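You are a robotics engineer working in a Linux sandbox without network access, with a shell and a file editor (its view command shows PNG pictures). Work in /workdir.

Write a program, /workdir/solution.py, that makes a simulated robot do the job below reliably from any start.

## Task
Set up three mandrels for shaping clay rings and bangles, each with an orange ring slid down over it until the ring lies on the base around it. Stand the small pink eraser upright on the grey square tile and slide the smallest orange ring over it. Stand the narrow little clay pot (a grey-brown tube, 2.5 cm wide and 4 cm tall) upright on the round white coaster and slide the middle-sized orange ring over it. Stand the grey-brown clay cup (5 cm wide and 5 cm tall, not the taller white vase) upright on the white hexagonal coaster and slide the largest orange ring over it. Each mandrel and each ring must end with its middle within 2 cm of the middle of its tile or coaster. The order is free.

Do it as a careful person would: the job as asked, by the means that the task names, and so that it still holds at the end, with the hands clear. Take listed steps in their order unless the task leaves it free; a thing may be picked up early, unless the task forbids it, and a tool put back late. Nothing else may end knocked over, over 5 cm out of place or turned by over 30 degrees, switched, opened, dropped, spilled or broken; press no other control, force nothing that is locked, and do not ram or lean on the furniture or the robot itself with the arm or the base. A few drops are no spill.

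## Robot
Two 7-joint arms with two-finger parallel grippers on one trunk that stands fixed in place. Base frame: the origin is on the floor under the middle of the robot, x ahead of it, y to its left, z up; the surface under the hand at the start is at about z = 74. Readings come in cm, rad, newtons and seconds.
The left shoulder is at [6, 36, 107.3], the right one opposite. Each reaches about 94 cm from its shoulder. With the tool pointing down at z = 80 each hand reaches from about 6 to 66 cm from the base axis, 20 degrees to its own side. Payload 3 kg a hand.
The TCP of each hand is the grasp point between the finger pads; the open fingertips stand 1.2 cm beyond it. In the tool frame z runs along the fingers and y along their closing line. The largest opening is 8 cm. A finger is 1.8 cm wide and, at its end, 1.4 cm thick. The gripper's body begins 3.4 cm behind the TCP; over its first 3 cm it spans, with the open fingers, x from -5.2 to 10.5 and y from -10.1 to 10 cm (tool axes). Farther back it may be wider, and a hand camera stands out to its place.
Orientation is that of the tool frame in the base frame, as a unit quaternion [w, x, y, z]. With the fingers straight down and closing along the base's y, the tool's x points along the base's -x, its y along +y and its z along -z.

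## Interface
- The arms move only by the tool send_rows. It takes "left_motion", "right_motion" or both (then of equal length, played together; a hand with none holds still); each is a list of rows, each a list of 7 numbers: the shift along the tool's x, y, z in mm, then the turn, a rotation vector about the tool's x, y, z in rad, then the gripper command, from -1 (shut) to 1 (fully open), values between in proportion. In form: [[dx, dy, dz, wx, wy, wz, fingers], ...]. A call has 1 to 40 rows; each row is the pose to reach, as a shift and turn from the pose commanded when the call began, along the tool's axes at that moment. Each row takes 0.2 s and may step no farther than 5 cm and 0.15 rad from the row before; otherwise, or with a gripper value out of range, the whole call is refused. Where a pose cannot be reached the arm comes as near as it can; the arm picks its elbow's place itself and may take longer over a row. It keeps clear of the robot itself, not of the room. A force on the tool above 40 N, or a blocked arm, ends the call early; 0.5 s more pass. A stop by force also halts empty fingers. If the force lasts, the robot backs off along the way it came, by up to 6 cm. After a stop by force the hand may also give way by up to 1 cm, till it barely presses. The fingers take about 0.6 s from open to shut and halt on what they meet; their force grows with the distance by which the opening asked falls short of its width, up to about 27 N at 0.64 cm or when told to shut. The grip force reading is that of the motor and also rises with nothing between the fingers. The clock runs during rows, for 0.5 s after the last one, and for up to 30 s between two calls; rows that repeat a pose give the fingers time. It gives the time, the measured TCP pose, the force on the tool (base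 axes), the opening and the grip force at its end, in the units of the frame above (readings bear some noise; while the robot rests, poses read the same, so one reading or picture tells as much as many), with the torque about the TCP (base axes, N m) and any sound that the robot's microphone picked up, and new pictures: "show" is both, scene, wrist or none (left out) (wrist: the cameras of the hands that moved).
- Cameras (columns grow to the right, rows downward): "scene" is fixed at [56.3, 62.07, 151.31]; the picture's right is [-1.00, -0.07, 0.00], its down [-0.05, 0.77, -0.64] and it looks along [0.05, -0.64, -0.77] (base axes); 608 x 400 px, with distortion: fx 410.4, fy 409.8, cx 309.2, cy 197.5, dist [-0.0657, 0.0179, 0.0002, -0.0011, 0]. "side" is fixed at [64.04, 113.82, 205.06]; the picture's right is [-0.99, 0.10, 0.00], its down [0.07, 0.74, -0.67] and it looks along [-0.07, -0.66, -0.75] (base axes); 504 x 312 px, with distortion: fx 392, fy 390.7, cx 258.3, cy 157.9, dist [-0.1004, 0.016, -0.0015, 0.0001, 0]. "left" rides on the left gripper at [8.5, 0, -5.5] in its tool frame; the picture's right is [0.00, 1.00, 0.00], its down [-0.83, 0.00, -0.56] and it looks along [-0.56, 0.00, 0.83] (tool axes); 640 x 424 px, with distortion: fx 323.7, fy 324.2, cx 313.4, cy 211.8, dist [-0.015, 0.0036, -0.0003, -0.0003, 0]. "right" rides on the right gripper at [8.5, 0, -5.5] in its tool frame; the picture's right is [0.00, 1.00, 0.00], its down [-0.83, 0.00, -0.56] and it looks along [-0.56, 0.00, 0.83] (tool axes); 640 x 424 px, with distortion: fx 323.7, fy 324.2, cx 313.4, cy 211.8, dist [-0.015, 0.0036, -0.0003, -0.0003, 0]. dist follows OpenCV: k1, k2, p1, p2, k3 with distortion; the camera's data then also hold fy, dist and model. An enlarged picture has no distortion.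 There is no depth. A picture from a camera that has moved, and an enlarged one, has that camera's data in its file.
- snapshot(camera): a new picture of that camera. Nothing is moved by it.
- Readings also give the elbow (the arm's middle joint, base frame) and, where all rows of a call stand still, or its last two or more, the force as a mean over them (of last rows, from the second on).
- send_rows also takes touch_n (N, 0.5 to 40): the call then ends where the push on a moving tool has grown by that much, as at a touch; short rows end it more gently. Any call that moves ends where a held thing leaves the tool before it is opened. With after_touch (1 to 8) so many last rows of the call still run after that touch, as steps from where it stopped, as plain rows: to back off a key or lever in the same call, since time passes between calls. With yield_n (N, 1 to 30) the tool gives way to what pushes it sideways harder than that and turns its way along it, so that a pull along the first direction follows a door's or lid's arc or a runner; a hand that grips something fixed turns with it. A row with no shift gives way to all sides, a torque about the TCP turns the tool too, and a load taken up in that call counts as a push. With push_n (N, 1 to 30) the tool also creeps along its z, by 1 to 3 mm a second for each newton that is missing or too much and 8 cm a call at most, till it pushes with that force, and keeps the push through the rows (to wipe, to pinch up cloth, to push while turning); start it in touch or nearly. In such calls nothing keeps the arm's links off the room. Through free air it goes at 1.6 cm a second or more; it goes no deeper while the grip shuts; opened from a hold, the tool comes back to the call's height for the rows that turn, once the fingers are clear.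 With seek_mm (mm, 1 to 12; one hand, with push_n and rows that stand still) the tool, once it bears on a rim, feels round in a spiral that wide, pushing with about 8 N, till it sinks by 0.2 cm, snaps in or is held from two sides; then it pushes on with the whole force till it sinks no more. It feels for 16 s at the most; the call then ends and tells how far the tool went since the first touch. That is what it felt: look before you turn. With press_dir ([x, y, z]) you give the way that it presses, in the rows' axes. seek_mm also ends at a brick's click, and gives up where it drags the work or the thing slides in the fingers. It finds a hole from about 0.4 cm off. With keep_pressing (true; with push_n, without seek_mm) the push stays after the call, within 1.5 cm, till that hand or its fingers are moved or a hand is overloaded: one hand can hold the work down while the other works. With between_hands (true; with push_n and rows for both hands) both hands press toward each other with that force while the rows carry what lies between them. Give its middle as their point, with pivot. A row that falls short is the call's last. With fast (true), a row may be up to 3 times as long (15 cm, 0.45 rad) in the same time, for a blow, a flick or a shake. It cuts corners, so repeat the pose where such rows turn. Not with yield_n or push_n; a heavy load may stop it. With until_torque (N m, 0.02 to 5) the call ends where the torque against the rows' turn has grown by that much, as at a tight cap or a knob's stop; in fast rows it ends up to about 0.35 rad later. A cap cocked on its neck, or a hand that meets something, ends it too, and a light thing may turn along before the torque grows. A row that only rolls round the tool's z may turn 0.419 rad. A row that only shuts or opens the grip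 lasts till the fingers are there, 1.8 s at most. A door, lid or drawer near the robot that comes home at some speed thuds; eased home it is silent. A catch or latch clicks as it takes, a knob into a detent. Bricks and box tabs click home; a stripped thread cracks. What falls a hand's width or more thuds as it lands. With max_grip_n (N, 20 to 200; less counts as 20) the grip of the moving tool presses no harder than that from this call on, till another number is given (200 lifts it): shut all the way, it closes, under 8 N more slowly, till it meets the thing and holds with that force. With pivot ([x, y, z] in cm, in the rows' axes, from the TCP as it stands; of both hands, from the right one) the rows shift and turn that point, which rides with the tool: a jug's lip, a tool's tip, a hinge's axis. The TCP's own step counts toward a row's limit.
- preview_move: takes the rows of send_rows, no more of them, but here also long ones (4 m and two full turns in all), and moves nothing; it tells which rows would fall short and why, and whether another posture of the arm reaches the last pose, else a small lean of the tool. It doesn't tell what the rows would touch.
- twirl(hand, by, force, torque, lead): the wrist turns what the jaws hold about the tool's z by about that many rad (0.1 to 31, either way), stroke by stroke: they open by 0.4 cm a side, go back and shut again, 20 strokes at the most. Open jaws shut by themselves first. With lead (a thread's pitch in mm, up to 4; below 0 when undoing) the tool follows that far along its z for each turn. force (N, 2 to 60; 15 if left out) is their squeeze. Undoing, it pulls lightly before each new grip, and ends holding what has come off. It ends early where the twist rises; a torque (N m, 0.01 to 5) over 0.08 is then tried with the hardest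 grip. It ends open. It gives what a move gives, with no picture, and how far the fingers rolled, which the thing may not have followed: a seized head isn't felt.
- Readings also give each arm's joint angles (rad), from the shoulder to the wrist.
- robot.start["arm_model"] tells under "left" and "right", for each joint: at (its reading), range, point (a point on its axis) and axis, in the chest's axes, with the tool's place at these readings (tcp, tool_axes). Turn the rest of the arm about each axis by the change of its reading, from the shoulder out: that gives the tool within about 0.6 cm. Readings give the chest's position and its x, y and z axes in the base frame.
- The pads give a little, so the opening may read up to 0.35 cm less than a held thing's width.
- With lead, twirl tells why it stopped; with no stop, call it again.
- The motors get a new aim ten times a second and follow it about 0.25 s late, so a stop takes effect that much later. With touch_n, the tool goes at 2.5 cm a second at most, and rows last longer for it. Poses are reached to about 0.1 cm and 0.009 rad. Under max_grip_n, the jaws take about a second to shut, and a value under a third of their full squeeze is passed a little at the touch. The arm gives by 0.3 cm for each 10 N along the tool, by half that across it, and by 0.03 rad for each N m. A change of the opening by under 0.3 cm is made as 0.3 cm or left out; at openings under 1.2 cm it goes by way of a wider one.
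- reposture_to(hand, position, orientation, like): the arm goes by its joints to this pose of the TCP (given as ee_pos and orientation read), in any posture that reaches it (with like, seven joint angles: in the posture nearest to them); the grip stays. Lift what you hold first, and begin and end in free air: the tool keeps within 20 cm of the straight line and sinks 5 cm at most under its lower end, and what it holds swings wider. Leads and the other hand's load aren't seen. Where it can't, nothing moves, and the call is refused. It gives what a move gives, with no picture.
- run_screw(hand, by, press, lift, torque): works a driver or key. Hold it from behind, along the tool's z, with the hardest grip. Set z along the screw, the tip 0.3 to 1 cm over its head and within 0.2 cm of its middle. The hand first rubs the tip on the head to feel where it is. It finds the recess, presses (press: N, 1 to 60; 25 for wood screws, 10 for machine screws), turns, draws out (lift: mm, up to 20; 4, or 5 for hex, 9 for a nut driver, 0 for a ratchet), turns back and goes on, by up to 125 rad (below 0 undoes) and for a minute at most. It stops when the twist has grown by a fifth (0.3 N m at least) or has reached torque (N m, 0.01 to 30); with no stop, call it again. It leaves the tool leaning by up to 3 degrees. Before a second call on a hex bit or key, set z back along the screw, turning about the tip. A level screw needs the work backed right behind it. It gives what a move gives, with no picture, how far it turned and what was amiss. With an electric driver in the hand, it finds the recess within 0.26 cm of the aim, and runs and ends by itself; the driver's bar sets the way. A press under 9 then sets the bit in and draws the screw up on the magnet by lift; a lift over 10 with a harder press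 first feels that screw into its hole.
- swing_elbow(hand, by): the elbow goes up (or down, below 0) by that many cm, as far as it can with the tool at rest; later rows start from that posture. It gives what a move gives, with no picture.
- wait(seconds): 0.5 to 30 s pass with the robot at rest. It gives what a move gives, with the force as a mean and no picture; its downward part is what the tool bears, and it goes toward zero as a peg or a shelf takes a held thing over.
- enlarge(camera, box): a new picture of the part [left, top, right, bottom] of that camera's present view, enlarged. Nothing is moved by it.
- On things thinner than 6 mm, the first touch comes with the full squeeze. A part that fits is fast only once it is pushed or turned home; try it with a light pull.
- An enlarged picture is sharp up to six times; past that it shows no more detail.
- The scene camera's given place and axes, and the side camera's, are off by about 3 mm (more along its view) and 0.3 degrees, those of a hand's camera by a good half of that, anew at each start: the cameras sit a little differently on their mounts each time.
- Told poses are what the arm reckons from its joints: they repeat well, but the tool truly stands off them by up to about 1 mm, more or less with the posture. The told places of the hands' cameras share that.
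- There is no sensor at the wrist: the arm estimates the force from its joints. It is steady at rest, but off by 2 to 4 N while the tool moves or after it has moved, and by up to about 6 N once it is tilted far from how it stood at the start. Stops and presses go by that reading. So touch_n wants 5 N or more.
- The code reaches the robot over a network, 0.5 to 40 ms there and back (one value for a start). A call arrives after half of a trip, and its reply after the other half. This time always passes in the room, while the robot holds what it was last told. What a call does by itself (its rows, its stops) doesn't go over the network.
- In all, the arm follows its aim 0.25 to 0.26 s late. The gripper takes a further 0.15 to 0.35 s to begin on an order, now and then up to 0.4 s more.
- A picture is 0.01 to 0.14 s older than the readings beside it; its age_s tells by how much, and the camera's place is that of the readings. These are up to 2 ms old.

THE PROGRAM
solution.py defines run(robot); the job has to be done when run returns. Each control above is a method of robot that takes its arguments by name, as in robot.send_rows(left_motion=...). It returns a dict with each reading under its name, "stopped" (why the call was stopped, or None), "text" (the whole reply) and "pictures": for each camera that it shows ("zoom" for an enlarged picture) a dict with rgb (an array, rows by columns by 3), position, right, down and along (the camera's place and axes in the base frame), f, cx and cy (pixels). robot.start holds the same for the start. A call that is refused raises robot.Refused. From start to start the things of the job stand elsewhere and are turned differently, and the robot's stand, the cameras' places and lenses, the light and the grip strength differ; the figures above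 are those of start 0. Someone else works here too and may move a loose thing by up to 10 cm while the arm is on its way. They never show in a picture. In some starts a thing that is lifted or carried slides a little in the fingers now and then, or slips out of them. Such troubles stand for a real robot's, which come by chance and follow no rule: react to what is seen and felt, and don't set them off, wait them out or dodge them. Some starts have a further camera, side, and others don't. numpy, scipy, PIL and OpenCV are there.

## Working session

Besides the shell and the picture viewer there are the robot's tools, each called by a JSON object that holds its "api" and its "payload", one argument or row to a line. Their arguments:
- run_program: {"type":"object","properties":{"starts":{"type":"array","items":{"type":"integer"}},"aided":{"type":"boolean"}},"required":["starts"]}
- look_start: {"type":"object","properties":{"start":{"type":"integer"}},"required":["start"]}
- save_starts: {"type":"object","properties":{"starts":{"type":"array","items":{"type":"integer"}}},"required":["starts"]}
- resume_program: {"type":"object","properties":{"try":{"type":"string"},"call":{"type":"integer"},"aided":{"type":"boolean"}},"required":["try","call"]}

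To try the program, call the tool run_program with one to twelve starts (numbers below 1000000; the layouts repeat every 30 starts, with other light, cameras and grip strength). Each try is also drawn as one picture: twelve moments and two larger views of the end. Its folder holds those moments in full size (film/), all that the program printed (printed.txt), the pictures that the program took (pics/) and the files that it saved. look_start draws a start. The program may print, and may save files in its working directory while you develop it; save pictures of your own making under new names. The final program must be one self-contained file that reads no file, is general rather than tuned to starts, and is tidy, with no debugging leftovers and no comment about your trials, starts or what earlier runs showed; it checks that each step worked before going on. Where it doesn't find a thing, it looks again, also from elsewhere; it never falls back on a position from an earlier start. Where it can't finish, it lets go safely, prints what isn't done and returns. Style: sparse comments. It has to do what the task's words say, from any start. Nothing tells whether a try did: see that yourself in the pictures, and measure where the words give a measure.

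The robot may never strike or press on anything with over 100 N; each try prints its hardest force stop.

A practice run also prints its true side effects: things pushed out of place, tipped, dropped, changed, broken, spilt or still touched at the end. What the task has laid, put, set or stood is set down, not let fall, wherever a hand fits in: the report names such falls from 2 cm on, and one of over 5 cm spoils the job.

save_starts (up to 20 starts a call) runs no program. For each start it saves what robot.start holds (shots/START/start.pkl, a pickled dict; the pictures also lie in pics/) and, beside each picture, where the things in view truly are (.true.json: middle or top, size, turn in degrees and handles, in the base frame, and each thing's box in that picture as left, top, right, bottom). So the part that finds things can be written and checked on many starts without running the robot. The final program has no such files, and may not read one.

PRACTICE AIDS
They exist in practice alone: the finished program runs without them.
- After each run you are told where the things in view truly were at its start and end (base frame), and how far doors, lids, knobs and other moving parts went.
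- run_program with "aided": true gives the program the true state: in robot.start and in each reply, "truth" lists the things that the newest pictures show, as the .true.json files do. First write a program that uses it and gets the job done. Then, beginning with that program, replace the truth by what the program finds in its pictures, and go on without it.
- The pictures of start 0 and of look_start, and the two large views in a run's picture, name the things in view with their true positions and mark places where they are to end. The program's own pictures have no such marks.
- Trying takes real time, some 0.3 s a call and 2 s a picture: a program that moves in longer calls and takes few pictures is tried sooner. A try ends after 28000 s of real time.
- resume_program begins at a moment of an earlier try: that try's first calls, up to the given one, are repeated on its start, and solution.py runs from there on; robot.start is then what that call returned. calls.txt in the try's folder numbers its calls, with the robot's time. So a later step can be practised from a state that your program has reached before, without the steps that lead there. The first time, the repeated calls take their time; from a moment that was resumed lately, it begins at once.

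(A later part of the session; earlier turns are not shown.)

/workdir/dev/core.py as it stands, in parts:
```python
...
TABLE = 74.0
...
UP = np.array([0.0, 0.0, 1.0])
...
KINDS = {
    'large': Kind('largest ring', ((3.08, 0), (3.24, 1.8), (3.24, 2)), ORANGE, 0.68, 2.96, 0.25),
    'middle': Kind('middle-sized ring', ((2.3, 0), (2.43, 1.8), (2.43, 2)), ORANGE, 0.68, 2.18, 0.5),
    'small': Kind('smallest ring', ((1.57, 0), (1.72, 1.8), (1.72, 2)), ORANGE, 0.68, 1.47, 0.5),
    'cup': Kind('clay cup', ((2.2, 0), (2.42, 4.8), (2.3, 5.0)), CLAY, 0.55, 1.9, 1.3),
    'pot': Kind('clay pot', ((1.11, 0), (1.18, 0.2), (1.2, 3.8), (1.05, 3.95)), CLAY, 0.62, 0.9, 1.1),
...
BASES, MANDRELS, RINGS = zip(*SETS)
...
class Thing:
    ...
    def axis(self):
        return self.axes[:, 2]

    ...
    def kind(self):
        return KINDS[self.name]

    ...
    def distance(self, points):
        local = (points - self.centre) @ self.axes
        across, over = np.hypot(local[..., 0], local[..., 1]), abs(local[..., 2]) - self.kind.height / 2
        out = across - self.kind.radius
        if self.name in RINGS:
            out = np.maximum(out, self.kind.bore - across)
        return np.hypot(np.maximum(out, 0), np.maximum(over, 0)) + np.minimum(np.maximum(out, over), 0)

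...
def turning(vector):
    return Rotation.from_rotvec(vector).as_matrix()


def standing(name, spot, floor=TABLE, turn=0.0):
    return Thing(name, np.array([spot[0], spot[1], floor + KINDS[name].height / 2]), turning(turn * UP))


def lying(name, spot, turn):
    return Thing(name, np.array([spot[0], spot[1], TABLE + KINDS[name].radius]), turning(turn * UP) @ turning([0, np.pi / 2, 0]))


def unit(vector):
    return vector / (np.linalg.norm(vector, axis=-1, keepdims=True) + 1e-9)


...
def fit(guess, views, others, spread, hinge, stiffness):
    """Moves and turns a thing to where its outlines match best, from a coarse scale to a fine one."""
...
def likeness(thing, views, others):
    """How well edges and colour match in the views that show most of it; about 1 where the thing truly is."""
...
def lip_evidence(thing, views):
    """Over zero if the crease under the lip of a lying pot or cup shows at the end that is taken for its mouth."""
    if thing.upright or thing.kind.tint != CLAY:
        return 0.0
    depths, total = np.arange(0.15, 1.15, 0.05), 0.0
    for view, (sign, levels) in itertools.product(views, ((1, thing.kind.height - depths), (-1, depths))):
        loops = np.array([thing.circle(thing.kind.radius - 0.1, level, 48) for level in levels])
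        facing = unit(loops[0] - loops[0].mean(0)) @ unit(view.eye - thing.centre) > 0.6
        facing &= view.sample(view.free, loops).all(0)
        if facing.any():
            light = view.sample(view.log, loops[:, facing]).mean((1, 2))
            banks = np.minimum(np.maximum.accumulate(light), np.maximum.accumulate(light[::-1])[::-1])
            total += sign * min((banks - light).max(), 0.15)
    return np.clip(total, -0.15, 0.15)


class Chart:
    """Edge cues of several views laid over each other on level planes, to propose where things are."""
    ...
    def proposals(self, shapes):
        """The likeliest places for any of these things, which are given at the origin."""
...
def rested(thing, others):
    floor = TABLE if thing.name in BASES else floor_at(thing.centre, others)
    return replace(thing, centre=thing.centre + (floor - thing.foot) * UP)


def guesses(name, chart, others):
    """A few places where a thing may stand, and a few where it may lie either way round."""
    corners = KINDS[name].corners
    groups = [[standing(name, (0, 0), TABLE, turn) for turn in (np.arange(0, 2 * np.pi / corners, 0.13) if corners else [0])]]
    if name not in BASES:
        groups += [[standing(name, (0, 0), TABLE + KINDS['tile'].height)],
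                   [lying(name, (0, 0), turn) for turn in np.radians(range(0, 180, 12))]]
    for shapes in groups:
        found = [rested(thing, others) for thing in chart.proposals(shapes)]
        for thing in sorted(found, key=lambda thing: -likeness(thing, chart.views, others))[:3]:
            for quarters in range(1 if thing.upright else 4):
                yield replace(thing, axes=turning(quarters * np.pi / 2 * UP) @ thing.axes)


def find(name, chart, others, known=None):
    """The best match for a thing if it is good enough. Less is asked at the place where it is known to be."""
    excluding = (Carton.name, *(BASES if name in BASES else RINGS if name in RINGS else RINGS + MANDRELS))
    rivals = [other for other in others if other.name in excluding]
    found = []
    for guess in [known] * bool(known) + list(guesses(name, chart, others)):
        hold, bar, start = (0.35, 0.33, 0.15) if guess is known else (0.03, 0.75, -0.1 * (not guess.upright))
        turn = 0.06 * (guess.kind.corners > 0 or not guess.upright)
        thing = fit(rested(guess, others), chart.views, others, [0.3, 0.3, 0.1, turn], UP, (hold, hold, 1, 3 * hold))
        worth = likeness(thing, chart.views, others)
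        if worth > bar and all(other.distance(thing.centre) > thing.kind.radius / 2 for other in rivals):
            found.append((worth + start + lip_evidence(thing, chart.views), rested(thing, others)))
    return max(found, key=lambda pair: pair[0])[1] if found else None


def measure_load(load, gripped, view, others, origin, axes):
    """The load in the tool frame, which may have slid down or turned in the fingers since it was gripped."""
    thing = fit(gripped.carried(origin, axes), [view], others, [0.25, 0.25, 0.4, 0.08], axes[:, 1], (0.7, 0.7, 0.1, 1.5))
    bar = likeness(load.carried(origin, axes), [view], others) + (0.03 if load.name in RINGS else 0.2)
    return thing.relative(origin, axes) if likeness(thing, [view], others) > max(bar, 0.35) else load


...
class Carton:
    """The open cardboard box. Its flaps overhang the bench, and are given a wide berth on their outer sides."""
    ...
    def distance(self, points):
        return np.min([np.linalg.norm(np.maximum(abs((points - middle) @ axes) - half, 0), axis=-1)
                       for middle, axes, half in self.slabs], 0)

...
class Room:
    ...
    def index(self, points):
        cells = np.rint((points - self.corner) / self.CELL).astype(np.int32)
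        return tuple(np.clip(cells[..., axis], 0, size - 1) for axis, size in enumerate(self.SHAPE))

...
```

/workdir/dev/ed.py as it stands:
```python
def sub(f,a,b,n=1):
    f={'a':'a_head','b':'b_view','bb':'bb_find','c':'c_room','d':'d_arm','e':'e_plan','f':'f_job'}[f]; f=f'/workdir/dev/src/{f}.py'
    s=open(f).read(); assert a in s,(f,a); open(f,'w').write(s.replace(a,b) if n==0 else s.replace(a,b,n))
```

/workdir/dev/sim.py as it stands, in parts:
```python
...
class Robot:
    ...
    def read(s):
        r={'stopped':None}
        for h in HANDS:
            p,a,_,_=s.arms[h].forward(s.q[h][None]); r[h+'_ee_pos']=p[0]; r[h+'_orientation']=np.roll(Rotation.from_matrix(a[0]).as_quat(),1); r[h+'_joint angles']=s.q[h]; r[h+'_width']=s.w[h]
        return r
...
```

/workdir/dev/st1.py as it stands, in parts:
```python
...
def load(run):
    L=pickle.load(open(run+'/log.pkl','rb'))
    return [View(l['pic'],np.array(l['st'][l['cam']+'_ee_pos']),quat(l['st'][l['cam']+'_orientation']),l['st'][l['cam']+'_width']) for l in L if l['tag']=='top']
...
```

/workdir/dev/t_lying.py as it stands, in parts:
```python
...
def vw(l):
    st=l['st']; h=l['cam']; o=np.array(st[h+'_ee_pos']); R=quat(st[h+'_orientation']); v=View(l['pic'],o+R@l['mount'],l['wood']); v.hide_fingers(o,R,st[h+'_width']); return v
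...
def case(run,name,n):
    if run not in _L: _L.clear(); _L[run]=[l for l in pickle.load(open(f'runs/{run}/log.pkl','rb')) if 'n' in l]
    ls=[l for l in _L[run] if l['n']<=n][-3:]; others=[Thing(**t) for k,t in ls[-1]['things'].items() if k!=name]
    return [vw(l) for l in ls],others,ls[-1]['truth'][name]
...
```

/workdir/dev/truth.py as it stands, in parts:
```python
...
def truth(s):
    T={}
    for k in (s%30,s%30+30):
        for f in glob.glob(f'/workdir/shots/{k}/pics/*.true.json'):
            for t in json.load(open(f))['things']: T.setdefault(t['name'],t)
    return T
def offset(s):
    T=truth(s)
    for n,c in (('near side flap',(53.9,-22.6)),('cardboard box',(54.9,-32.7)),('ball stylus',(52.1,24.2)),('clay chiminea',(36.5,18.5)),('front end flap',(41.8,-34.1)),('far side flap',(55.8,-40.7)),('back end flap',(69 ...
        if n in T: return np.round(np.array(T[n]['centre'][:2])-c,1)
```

```bash
cd /workdir; python3 - <<'E'
import sys; sys.path.insert(0,'dev')
from ed import sub
sub('bb',"np.arange(0.15, 1.15, 0.05)","np.arange(0, 1.15, 0.05)")
src=open('dev/src/bb_find.py').read()
sub('bb',src[src.index("def guesses"):src.index("def measure_load")],'''def guesses(name, chart, others):
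    """A few places where a thing may stand, and then a few where it may lie."""
    corners = KINDS[name].corners
    groups = [[standing(name, (0, 0), TABLE, turn) for turn in (np.arange(0, 2 * np.pi / corners, 0.13) if corners else [0])]]
    if name not in BASES:
        groups += [[standing(name, (0, 0), TABLE + KINDS['tile'].height)],
                   [lying(name, (0, 0), turn) for turn in np.radians(range(0, 180, 12))]]
    for shapes in groups:
        found = sorted((rested(thing, others) for thing in chart.proposals(shapes)), key=lambda thing: -likeness(thing, chart.views, others))
        if shapes[0].upright:
            yield from found[:3]
        else:
            yield from (replace(thing, axes=turning(turn * UP) @ thing.axes) for thing in found[:5] for turn in np.pi / 2 * np.arange(4))


def find(name, chart, others, known=None):
    """The best match for a thing if it is good enough. Less is asked at the place where it is known to be."""
    excluding = (Carton.name, *(BASES if name in BASES else RINGS if name in RINGS else RINGS + MANDRELS))
    rivals, views = [other for other in others if other.name in excluding], chart.views
    found, best = None, 0.0
    for guess in itertools.chain([known] * bool(known), guesses(name, chart, others)):
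        if best > 0.9 and found.upright and not guess.upright:
            break
        hold, bar, start = (0.35, 0.33, 0.15) if guess is known else (0.03, 0.75, -0.1 * (not guess.upright))
        turn = 0.06 * (guess.kind.corners > 0 or not guess.upright)
        thing = fit(rested(guess, others), views, others, [0.3, 0.3, 0.1, turn], UP, (hold, hold, 1, 3 * hold))
        if not thing.upright and len(views) > 1 and likeness(thing, views, others) > 0.5:
            thing = fit(thing, views, others, [0.2, 0.2, 0.2, 0.15], unit(np.cross(UP, thing.axis)), (hold, hold, 0.1, 0.5))
        worth = likeness(thing, views, others) + lip_evidence(thing, views)
        if worth > max(bar, best - start) and all(other.distance(thing.centre) > thing.kind.radius / 2 for other in rivals):
            found, best = rested(thing, others), worth + start
    return found


''')
E
time python3 dev/t_lying.py | sed 's/array//g;s/  */ /g;s/\[.*\] guess.*found/found/'
cat > dev/t_fp.py <<'E'
from t_lying import *
import core
res=[]
def scan(name,ch,others,truth):
    V=ch.views; out=[]
    for g in guesses(name,ch,others):
        th=fit(rested(g,others),V,others,[.3,.3,.1,.06*(not g.upright)],UP,(.03,.03,1,.09))
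        if not th.upright and len(V)>1 and likeness(th,V,others)>.5: th=fit(th,V,others,[.2,.2,.2,.15],unit(np.cross(UP,th.axis)),(.03,.03,.1,.5))
        if np.linalg.norm(th.centre[:2]-truth['centre'][:2])>3 and all(o.distance(th.centre)>th.kind.radius/2 for o in others if o.name not in BASES): out.append((likeness(th,V,others),lip_evidence(th,V),th))
    return max(out,key=lambda o:o[0]+o[1],default=None)
for run in sys.argv[1:]:
    L=[l for l in pickle.load(open(f'runs/{run}/log.pkl','rb')) if 'n' in l]; sets=[]
    lr=[l for l in L if l['tag']=='look_round']; sets+=[lr[i:i+3] for i in range(0,len(lr)-2,3)][::2]; sets+=[[l] for l in L if l['tag']=='pick' and not l['load']][::4]
    for ls in sets:
        V=[vw(l) for l in ls]; l=ls[0]; spot=np.array(l['st'][l['cam']+'_ee_pos'])
        for name in MANDRELS:
            others=[Thing(**t) for k,t in l['things'].items() if k!=name]; r=scan(name,Chart(V,spot,15 if len(V)>1 else 9),others,l['truth'][name])
            if r and r[0]+r[1]>.62: print(run,l['n'],len(V),name,f'{r[0]:.2f} {r[1]:.2f}',r[2].centre.round(1),'up' if r[2].upright else 'lying',flush=True)
E
(python3 dev/t_fp.py 026_start400 026_start402 022_start337 > /tmp/a.txt 2>&1 & python3 dev/t_fp.py 026_start403 026_start409 020_start322 > /tmp/b.txt 2>&1; wait); cat /tmp/a.txt /tmp/b.txt
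```

```text
402 eraser 94 90 found (([-0. , 0.1, 0.1]), 0, 90)
402 pot 242 89 found (([-0.1, -0. , -0.1]), 0, 89)
402 cup 382 88 found (([-0.1, 0.1, 0.2]), 0, 87)
402 cup 404 88 found (([-0.2, -0. , 0.1]), -1, 91)
403 eraser 68 90 found (([ 0.1, -0.1, 0.1]), 1, 90)
403 pot 188 75 found (([-0. , -0.1, -0.1]), 0, 81)
403 pot 210 75 found (([-0.1, 0.1, -0. ]), 4, 78)
403 cup 344 89 found (([ 0.1, -0.1, 0.1]), 0, 92)
403 cup 365 89 found (([-0.1, -0.2, 0. ]), -1, 91)
400 eraser 64 90 found (([-0.1, 0. , 0.1]), 0, 88)
400 eraser 83 90 found (([0. , 0. , 0.1]), 0, 89)
400 pot 176 89 found (([0.1, 0.1, 0. ]), 0, 90)
400 cup 249 90 found (([-0.3, -0.3, 0.1]), 0, 90)
400 cup 276 90 found (([0.2, 0.1, 0.1]), 0, 90)
409 eraser 78 67 found (([-0.1, 0.1, -0.2]), 0, 80)
409 eraser 97 67 found (([ 0. , 0. , -0.3]), -2, 87)
409 pot 188 89 found (([-0., 0., 0.]), 1, 89)
409 cup 279 88 found (([0. , 0. , 0.4]), -1, 85)
026_start400 88 1 pot 0.52 0.15 [ 54.8 -13.8  75.9] lying
026_start400 88 1 cup 0.75 0.10 [ 56.2 -15.6  77.1] lying
026_start400 136 1 pot 0.67 0.04 [ 58.4 -13.2  75.8] lying
026_start400 289 1 cup 0.60 0.09 [61.9 16.6 76.4] lying
026_start402 89 3 cup 0.72 0.14 [ 55.9 -16.9  77. ] lying
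026_start402 376 3 pot 0.55 0.15 [ 38.7 -10.5  75.3] lying
026_start402 407 1 cup 0.56 0.15 [ 47.  -16.5  77.1] lying
026_start403 231 3 pot 0.59 0.15 [35.9  4.5 75. ] lying
026_start403 231 3 cup 0.65 -0.02 [45.  -3.  75.8] lying
026_start403 339 3 pot 0.48 0.15 [52.3 -9.8 75.2] lying
026_start403 96 1 cup 0.52 0.11 [44.9 -3.8 76.4] lying
026_start403 475 1 cup 0.70 0.00 [ 46.1 -10.5  76.4] lying
026_start409 92 3 cup 0.53 0.14 [ 63.2 -10.4  77.2] lying
026_start409 184 3 cup 0.70 -0.01 [49.7 -1.9 76.4] lying
026_start409 274 3 pot 0.59 0.15 [ 51.9 -12.7  75.8] lying
026_start409 42 1 cup 0.62 0.03 [ 61.  -10.5  76.4] lying
026_start409 128 1 cup 0.67 -0.02 [64.6 10.4 76.5] lying
026_start409 363 1 cup 0.74 -0.01 [ 47.8 -10.3  76.4] lying
real	0m25.255s
user	0m25.046s
sys	0m0.501s
```

```bash
cd /workdir; python3 - <<'E'
import sys; sys.path.insert(0,'dev')
from ed import sub
sub('bb','''    """Over zero if the crease under the lip of a lying pot or cup shows at the end that is taken for its mouth."""''','''    """A little for a lying pot or cup if the crease under its lip shows at the right end, much against it at the wrong one."""''')
sub('bb',"""            total += sign * min((banks - light).max(), 0.15)
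    return np.clip(total, -0.15, 0.15)""","""            total += sign * min((banks - light).max(), 0.15) / len(views)
    return min(total, 5 * total) - 0.05""")
sub('e',"""        extras = 2 * fall ** 2 + (leans / (3 if goal.mandrel else 6)) ** 2
""","""        hides_base = bool(goal.base) and tilt > 40
        extras = 2 * fall ** 2 + (leans / (3 if goal.mandrel else 6)) ** 2 + 25 * hides_base
""")
E
python3 dev/t_lying.py | grep -v eraser | sed 's/array//g;s/  */ /g;s/\[.*\] guess.*found/found/'
cat > dev/t_ly4.py <<'E'
from t_lying import *
for run,name,n in (('026_start403','cup',409),('026_start409','cup',325)):
    L=[l for l in pickle.load(open(f'runs/{run}/log.pkl','rb')) if 'n' in l and l['n']<=n][-18:]; V=[vw(l) for l in L]; others=[Thing(**t) for k,t in L[-1]['things'].items() if k!=name]
    E=70+offset(int(run[-3:]))[0]; t=time.time(); r=find(name,Chart(V,(E-23,0),(24,60)),others); print(r.centre,r.axis,likeness(r,V,others),lip_evidence(r,V),L[-1]['truth'][name]['centre'],time.time()-t)
for run,name,ns in (('026_start402','pot',(254,256,273,284,286)),('026_start402','cup',(385,387,407,409)),('026_start403','pot',(200,202,224,226,240,242)),('026_start400','cup',(257,259,289,291))):
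    L=[l for l in pickle.load(open(f'runs/{run}/log.pkl','rb')) if 'n' in l]
    for l in L:
        if l['n'] in ns:
            th=Thing(**l['things'][name]); V=[vw(l)]; others=[Thing(**t) for k,t in l['things'].items() if k!=name]
            if run[-3:]=='403': th=find(name,Chart(case(run,name,210)[0],th.centre,15),others)
            r=find(name,Chart(V,th.centre,9),others,th); print(run,name,l['n'],r and (round(r.axis@th.axis,2),round(likeness(r,V,others),2),round(lip_evidence(r,V),2),(r.centre-l['truth'][name]['centre']).round(1)))
E
python3 dev/t_ly4.py
```

```text
402 pot 242 89 found (([-0.1, -0. , -0.1]), 0, 89)
402 cup 382 88 found (([-0.1, 0.1, 0.2]), 0, 87)
402 cup 404 88 found (([-0.2, -0. , 0.1]), -1, 91)
403 pot 188 75 found (([-0. , -0.1, -0.1]), 0, 81)
403 pot 210 75 found (([-0.1, 0.1, -0. ]), 4, 78)
403 cup 344 89 found (([ 0.1, -0.1, 0.1]), 0, 92)
403 cup 365 89 found (([-0.1, -0.2, 0. ]), -1, 91)
400 pot 176 89 found (([0.1, 0.1, 0. ]), 0, 90)
400 cup 249 90 found (([-0.3, -0.3, 0.1]), 0, 90)
400 cup 276 90 found (([0.2, 0.1, 0.1]), 0, 90)
409 pot 188 89 found (([-0., 0., 0.]), 1, 89)
409 cup 279 88 found (([0. , 0. , 0.4]), -1, 85)
[53.78 -9.26 76.5 ] [ 0.42  0.9  -0.03] 0.9072774684205741 0.051464442 [53.8, -9.1, 76.4] 6.555359125137329
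[ 52.83 -13.45  76.49] [0.35 0.94 0.03] 0.7687167892634993 0.045623865 [52.8, -13.4, 76.2] 6.497290134429932
026_start402 pot 254 (np.float64(-1.0), np.float64(0.74), np.float32(0.1), array([-0.1,  0.1, -0.1]))
026_start402 pot 256 (np.float64(-1.0), np.float64(0.83), np.float32(0.09), array([-0.1,  0.1, -0.1]))
026_start402 pot 273 (np.float64(-1.0), np.float64(0.95), np.float32(0.08), array([-0.1,  0. ,  0. ]))
026_start402 pot 284 (np.float64(-1.0), np.float64(1.02), np.float32(0.06), array([-0. ,  0.1,  0. ]))
026_start402 pot 286 (np.float64(-1.0), np.float64(0.94), np.float32(0.05), array([-0.,  0.,  0.]))
026_start402 cup 385 (np.float64(1.0), np.float64(0.95), np.float32(0.09), array([-0.1,  0. ,  0. ]))
026_start402 cup 387 (np.float64(1.0), np.float64(0.56), np.float32(0.09), array([-0.1, -0. ,  0. ]))
026_start402 cup 407 (np.float64(1.0), np.float64(0.83), np.float32(0.09), array([-0.2, -0. ,  0. ]))
026_start402 cup 409 (np.float64(1.0), np.float64(0.55), np.float32(0.01), array([-0.2, -0.1,  0. ]))
026_start403 pot 200 (np.float64(1.0), np.float64(0.73), -0.05, array([-0.1,  0.1, -0. ]))
026_start403 pot 202 (np.float64(1.0), np.float64(0.28), -0.05, array([ 0.1, -0.1, -0. ]))
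026_start403 pot 224 (np.float64(1.0), np.float64(0.59), -0.05, array([-0.1,  0. , -0. ]))
026_start403 pot 226 (np.float64(1.0), np.float64(0.14), -0.05, array([ 0.1, -0.2, -0. ]))
026_start403 pot 240 (np.float64(1.0), np.float64(0.76), np.float32(0.08), array([-0.1, -0. , -0. ]))
026_start403 pot 242 (np.float64(1.0), np.float64(0.7), np.float32(0.09), array([-0.1, -0. , -0. ]))
026_start400 cup 257 (np.float64(1.0), np.float64(0.81), -0.05, array([-0.1, -0.1,  0.1]))
026_start400 cup 259 (np.float64(1.0), np.float64(0.61), -0.05, array([-0.1, -0.2,  0.1]))
026_start400 cup 289 (np.float64(1.0), np.float64(0.76), np.float32(0.1), array([-0. , -0. ,  0.1]))
026_start400 cup 291 (np.float64(1.0), np.float64(0.66), np.float32(0.1), array([-0. , -0. ,  0.1]))
```

```bash
cd /workdir; ls; ls dev dev/src; wc -l dev/src/*.py; cat dev/wrapper.py; cat solution.py
```

```text
dev
pics
runs
shots
solution.py
start0
dev:
D0.pkl
D12.pkl
D13.pkl
D16.pkl
D25.pkl
D26.pkl
D29.pkl
D4.pkl
D5.pkl
D7.pkl
D8.pkl
D9.pkl
__pycache__
base.py
build.py
cache
core.py
crop.py
ed.py
edge.py
harness.py
ik_test.py
inject.py
lg.py
m1.png
m2.png
m3.png
ml.py
mont.py
mv.py
off.py
probe_flap.py
probe_grip.py
probe_hand.py
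probe_survey.py
probe_swing.py
show.py
sim.py
sim2.py
simall.sh
simsome.sh
src
st.sh
st1.py
st2.py
stress.py
summ.py
summ.txt
summ2.py
t2.py
t3.py
t_base.py
t_base2.py
t_cal.py
t_cal2.py
t_cand.py
t_cand2.py
t_cart.py
t_ch.py
t_ch2.py
t_ch3.py
t_depth.py
t_edge.py
t_edge2.py
t_edge3.py
t_edge4.py
t_edge5.py
t_edge6.py
t_edge7.py
t_find.py
t_find2.py
t_fing.py
t_fit.py
t_flap.py
t_fp.py
t_g.py
t_hand.py
t_ik.py
t_j.py
t_lie.py
t_loc.py
t_loc2.py
t_loc3.py
t_ly2.py
t_ly3.py
t_ly4.py
t_lying.py
t_mem.py
t_ph.py
t_plan.py
t_prof.py
t_prof2.py
t_room.py
t_self.py
t_self2.py
t_tile.py
t_true.py
t_v.py
truth.py
vis.py
wrapper.py

dev/src:
a_head.py
b_view.py
bb_find.py
c_room.py
d_arm.py
e_plan.py
f_job.py
  174 dev/src/a_head.py
  158 dev/src/b_view.py
  222 dev/src/bb_find.py
  129 dev/src/c_room.py
  207 dev/src/d_arm.py
  267 dev/src/e_plan.py
  318 dev/src/f_job.py
 1475 total
import sys; sys.path.insert(0,'/workdir/dev')
import harness
def run(robot): harness.go(robot)
import sys; sys.path.insert(0,'/workdir/dev')
import harness, inject
def run(robot): harness.go(robot, inject.drops(dict(eraser=1,pot=1,cup=2,small=1,middle=1,large=1)))
```

```bash
cd /workdir; cat dev/src/f_job.py
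```

```text
class Job:
    MAX_TURNS, MAX_SURVEYS = 45, 5
    TOUCH = 9

    def __init__(self, robot):
        self.body = Body(robot)
        self.things, self.fixtures, self.failed = {}, [], []
        self.planner, self.surveys, self.looks_left = None, 0, 2
        self.hand, self.load, self.gripped, self.aimed, self.exit = HANDS[0], None, None, None, None
        self.spots, self.attempts, self.planned, self.checked = [], 0, 0.0, set()
        self.edge = far_edge([self.body.view(self.body.shoot(hand, robot.start['pictures'][hand])) for hand in HANDS])

    # Moving

    @staticmethod
    def rest(hand):
        return np.array([48, 62 * SIDE[hand], TABLE + 34, 0.0, 0.0])

    def go(self, paths, speed=3.5, free=False):
        if not self.body.move(paths, speed, free):
            raise Trouble('the hand was stopped on its way', self.body.pose(*paths) if len(paths) == 1 else None)

    def unwind(self, hand):
        x, y = self.body.pose(hand)[:2]
        self.body.unwind(hand, np.array([min(x, self.edge - 18), y, TABLE + 32]))

    def withdraw(self):
        self.back_out()
        for hand in sorted(self.body.stuck):
            self.unwind(hand)

    def glide(self, hand, onward):
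        """Goes to the first of these poses, in a posture from which the arm can follow the others."""
        for unwound in (False, True):
            if unwound:
                self.unwind(hand)
            path, awkward = self.planner.way(hand, onward, max(self.body.width(hand), self.body.asked[hand]), self.load)
            if awkward < Planner.AWKWARD or unwound:
                self.go({hand: path}, 2.2 if self.load else 3.5, free=True)
                if self.planner.awkwardness(hand, onward[None])[0] < Planner.AWKWARD:
                    return
        raise Trouble('the arm cannot go on from its posture')

    def park(self, hands):
        for hand in hands:
            if self.planner and np.linalg.norm(self.body.pose(hand) - self.rest(hand)) > 5:
                self.glide(hand, self.rest(hand)[None])

    def travel(self, hand, onward):
        self.park(other for other in HANDS if other != hand)
        self.hand, self.aimed = hand, (hand, onward[-1])
        self.glide(hand, onward)

    def descend(self, route, poses):
        self.exit = route.poses
        if not self.body.move({self.hand: poses}, 1.0, touch_n=self.TOUCH):
            raise Trouble('the hand met something on its way down', route.poses[0])

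    def back_out(self):
        """Leaves a grasp or a set-down the way the hand came in."""
        poses, self.exit = self.exit, None
        if poses is not None:
            here = self.body.pose(self.hand)
            passed = np.linalg.norm(poses[:, :3] - here[:3], axis=1).argmin()
            ahead = poses[passed + (poses[passed, 2] < here[2] + 0.1):]
            if len(ahead):
                self.go({self.hand: ahead}, 1.5)

    # Looking

    def sweep(self):
        """Three rows of pictures from high over the bench, the last with the hands turned round."""
        rows = ((29, 0, 34, ((33, -9), (20, -21), (6, -33))), (18, 0, 26, ((9, -28), (23, -15), (36, -3))),
                (14, 180, 34, ((31, -8), (17, -19), (4, -31))))
        shots, shift = [], 4 * (self.surveys % 2 - 1)
        self.body.asked = dict.fromkeys(HANDS, 8.0)
        for back, turn, tilt, stops in rows:
            if turn:
                self.go({hand: [[self.edge - 18, y, TABLE + 30, -SIDE[hand] * yaw, 0] for yaw in (0, turn)]
                         for hand, y in zip(HANDS, (30, -15))}, 4.5, free=True)
            for stop in stops:
                self.go({hand: [[self.edge - back, y + shift, TABLE + 30, -SIDE[hand] * turn, tilt]]
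                         for hand, y in zip(HANDS, stop)}, 4.5, free=True)
                shots += [self.body.shoot(hand) for hand in HANDS]
        self.go({hand: [[48, 30 * SIDE[hand], TABLE + 32, -SIDE[hand] * turn / 2, 0], self.rest(hand)] for hand in HANDS}, 4.5, free=True)
        return shots

    def survey(self):
        """Maps the whole bench and finds the things on it."""
        self.park(HANDS)
        self.surveys += 1
        shots = self.sweep()
        for hand in HANDS:
            self.body.calibrate([shot for shot in shots if shot.hand == hand])
        views = [self.body.view(shot) for shot in shots]
        self.edge = far_edge(views, self.edge)
        stereo = Stereo(views)
        points = stereo.points(self.edge - BENCH_DEPTH)
        carton = find_carton(points)
        self.fixtures = [carton] if carton else []
        for carton, view in itertools.product(self.fixtures, views):
            carton.hide_in(view)
        self.review(KINDS, Chart(views, (self.edge - 23, 0), (24, 60)))
        for view in views:
            view.cue_maps.clear()
        self.planner = Planner(Room(self.edge, stereo, points, carton, self.things.values()), self.body, self.things, self.failed)
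        self.looks_left -= 1

    def others(self, name):
        return [thing for thing in self.things.values() if thing.name != name] + self.fixtures

    def missing(self):
        return [name for name in KINDS if name not in self.things and not (self.load and self.load.name == name)]

    def review(self, names, chart):
        for name in KINDS:
            if name in names:
                known, others = self.things.pop(name, None), self.others(name)
                covered = known and name in BASES and any(self.on_base(thing, known) for thing in self.things.values())
                if thing := find(name, chart, others, known) or covered and known:
                    self.things[name] = thing

    def look(self):
        """A picture from the working hand, in which its load is measured anew."""
        view, tool = self.body.view(self.body.shoot(self.hand)), self.body.tool(self.hand)
        if self.load:
            if not self.holds():
                raise Trouble(f'the {self.load.kind.label} is not in the fingers')
            self.load = measure_load(self.load, self.gripped, view, self.others(None), *tool)
            view.screens = [self.load.carried(*tool)]
        return view

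    def look_down(self, spot, offsets):
        views = []
        for offset in offsets:
            hand, pose = self.planner.outlook([self.hand] if self.load or views else HANDS, spot, offset, self.load)
            if not self.load:
                self.body.asked[hand] = 8.0
            self.travel(hand, pose[None])
            views.append(self.look())
        return Chart(views, spot, 15)

    def look_round(self, spot):
        """Finds the things near a spot again, and those that are missing, from three places."""
        near = [name for name, thing in self.things.items() if np.linalg.norm(thing.centre[:2] - spot[:2]) < 6]
        self.review(near + self.missing(), self.look_down(spot, ((3, 0), (-3, 5), (-3, -5))))
        self.spots, self.looks_left = [], 2

    def sight(self, name, views):
        """Confirms in a first view that a thing is in its place, or refines that with a second; returns the correction."""
        known, others = self.things[name], self.others(name)
        if len(views) > 1:
            seen = rested(fit(known, views, others, [0.2, 0.2, 0.1, 0], UP, (0.3, 0.3, 1, 0)), others)
        else:
            seen = find(name, Chart(views, known.centre, 9), others, known)
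        if seen is None or seen.apart(known) > 1.5 or seen.axis @ known.axis < 0.95:
            raise Trouble(f'the {known.kind.label} is not where it was', known.centre)
        self.things[name] = seen
        return seen.centre - known.centre

    # Handling

    def holds(self):
        return self.body.width(self.hand) > self.load.span(1) / 2

    def pick(self, name, route):
        hand, thing = route.hand, self.things[name]
        load = in_hand(thing, route.poses[0])
        self.body.asked[hand] = opening(load)
        self.travel(hand, route.poses[::-1])
        route = route.moved(self.sight(name, [self.look()]))
        self.descend(route, [0.6 * route.poses[2] + 0.4 * route.poses[3]])
        route = route.moved(self.sight(name, [self.look()]))
        self.descend(route, route.poses[2::-1])
        self.body.grip(hand, 0.0)
        if abs(self.body.width(hand) - load.span(1)) > 0.6:
            self.body.grip(hand, opening(load))
            raise Trouble(f'the fingers missed the {thing.kind.label}', thing.centre)
        self.load = self.gripped = replace(self.things.pop(name), axes=thing.axes).relative(*self.body.tool(hand))
        self.attempts = 0
        self.checked.clear()
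        self.look()
        self.exit = route.poses[:3]
        self.back_out()

    def aim(self, route, goal, views):
        """The route again after a new look at the load and at what it goes on, and the fall left at its end."""
        axis = self.load.axis
        views.append(self.look())
        if goal.base:
            self.sight(goal.mandrel or goal.base, views)
        if self.load.axis @ axis < 0.985:
            raise Trouble(f'the {self.load.kind.label} has turned in the fingers')
        lows, fall = self.planner.low_poses(self.load, goal, [route.poses[0, 3]], route.poses[0, 4])
        return route.moved((lows[0] - route.poses[0])[:3]), fall

    def put(self, goal, route):
        hand, name, views = self.hand, self.load.name, []
        self.attempts += 1
        self.travel(hand, route.poses[::-1])
        route, _ = self.aim(route, goal, views)
        self.descend(route, route.poses[2:0:-1])
        route, fall = self.aim(route, goal, views)
        self.exit = route.poses
        self.go({hand: route.poses[1:2]})
        self.body.move({hand: [shifted(route.poses[0], (0 if fall else -0.4) * UP)]}, 0.3, touch_n=self.TOUCH)
        self.look()
        there, floor = self.load.carried(*self.body.tool(hand)), goal.point(self.things)[2]
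        if there.foot > floor + fall + 0.6:
            raise Trouble(f'the {there.kind.label} did not go all the way down', there.centre)
        self.body.grip(hand, opening(self.load))
        self.things[name], self.load = rested(replace(there, axes=goal.axes), self.others(name)), None
        self.back_out()
        self.sight(name, [self.look()])

    # Deciding

    @staticmethod
    def on_base(thing, base):
        return bool(thing and base) and thing.upright and thing.apart(base) < 1.85 and thing.foot > TABLE + 0.3

    def complete(self, *names):
        base, mandrel, ring = map(self.things.get, names)
        return self.on_base(mandrel, base) and self.on_base(ring, base) and ring.apart(mandrel) < ring.kind.bore

    def open_steps(self):
        missing = self.missing()
        for base, mandrel, ring in SETS:
            if base in missing or mandrel in missing or self.complete(base, mandrel, ring):
                continue
            stood = self.on_base(self.things.get(mandrel), self.things[base])
            strays = [name for name, thing in self.things.items() if name not in (*BASES, mandrel, stood and ring)
                      and thing.apart(self.things[base]) < thing.kind.radius + KINDS[ring].radius]
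            if strays:
                yield strays[0], self.planner.free_spot(strays[0])
            elif not stood:
                yield mandrel, self.planner.mandrel_goal(base, mandrel, ring)
            elif ring not in missing:
                yield ring, Goal(base, mandrel)

    def choose(self):
        """The first open step, unless it is hard and will be easier once the other sets are done."""
        put_off = []
        for name, goal in self.open_steps():
            plan = self.planner.plan(name, goal)
            if plan.grasp:
                later = self.planner.supposing(standing(other, self.things[base].centre, self.things[base].top)
                                               for base, *pair in SETS for other in pair if name not in pair and base in self.things)
                if plan.cost <= Planner.EASY or plan.cost < later.plan(name, goal).cost + 2:
                    return plan
                put_off.append(plan)
        return min(put_off, key=lambda plan: plan.cost, default=None)

    def deliver(self, goal):
        """Sets the load down at its goal, or on a free spot if that cannot be done from this grasp."""
        route = goal and self.planner.best_set_down(self.hand, self.load, goal)
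        if not route or route.cost > self.planned + 20:
            goal, route = self.planner.refuge(self.hand, self.load)
        self.put(goal, route)

    def inspect(self, names):
        """Looks down on a finished set once more."""
        spot = self.things[names[0]].centre
        self.review(names, self.look_down(spot, [(0, 0)]))
        if not self.complete(*names):
            raise Trouble(f'the {KINDS[names[0]].label} needs a closer look', spot)
        self.checked.add(names)

    def turn(self):
        """Does the next thing that is called for; False when nothing is."""
        self.aimed = None
        if self.load and not self.holds():
            self.spots, self.load = [self.body.pose(self.hand)] * 2, None
        self.withdraw()
        if self.spots:
            self.look_round(self.spots.pop())
        elif self.load:
            self.deliver(dict(self.open_steps()).get(self.load.name) if self.attempts < 3 else None)
        elif self.missing() and self.looks_left and self.surveys < self.MAX_SURVEYS:
            self.survey()
        elif plan := self.choose():
            self.planned = plan.cost
            self.pick(plan.name, plan.grasp)
            self.deliver(plan.goal)
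        elif unchecked := [names for names in SETS if self.complete(*names) and names not in self.checked]:
            self.inspect(unchecked[0])
        else:
            return False
        return True

    def do(self):
        for _ in range(self.MAX_TURNS):
            try:
                if not self.turn():
                    break
            except Trouble as trouble:
                print(f'Trying again: {trouble}.')
                if trouble.spot is not None:
                    self.spots = [trouble.spot] * 2
                if self.aimed:
                    self.failed.append(self.aimed)
        self.leave()

    def leave(self):
        try:
            self.withdraw()
            if self.load and self.holds():
                self.deliver(None)
            self.park(HANDS)
        except Trouble as trouble:
            print(f'The hands may not be clear: {trouble}.')
        for base, mandrel, ring in SETS:
            if not self.complete(base, mandrel, ring):
                print(f'Not done: the {KINDS[mandrel].label} on the {KINDS[base].label} with the {KINDS[ring].label} round it.')


def run(robot):
    Job(robot).do()
```

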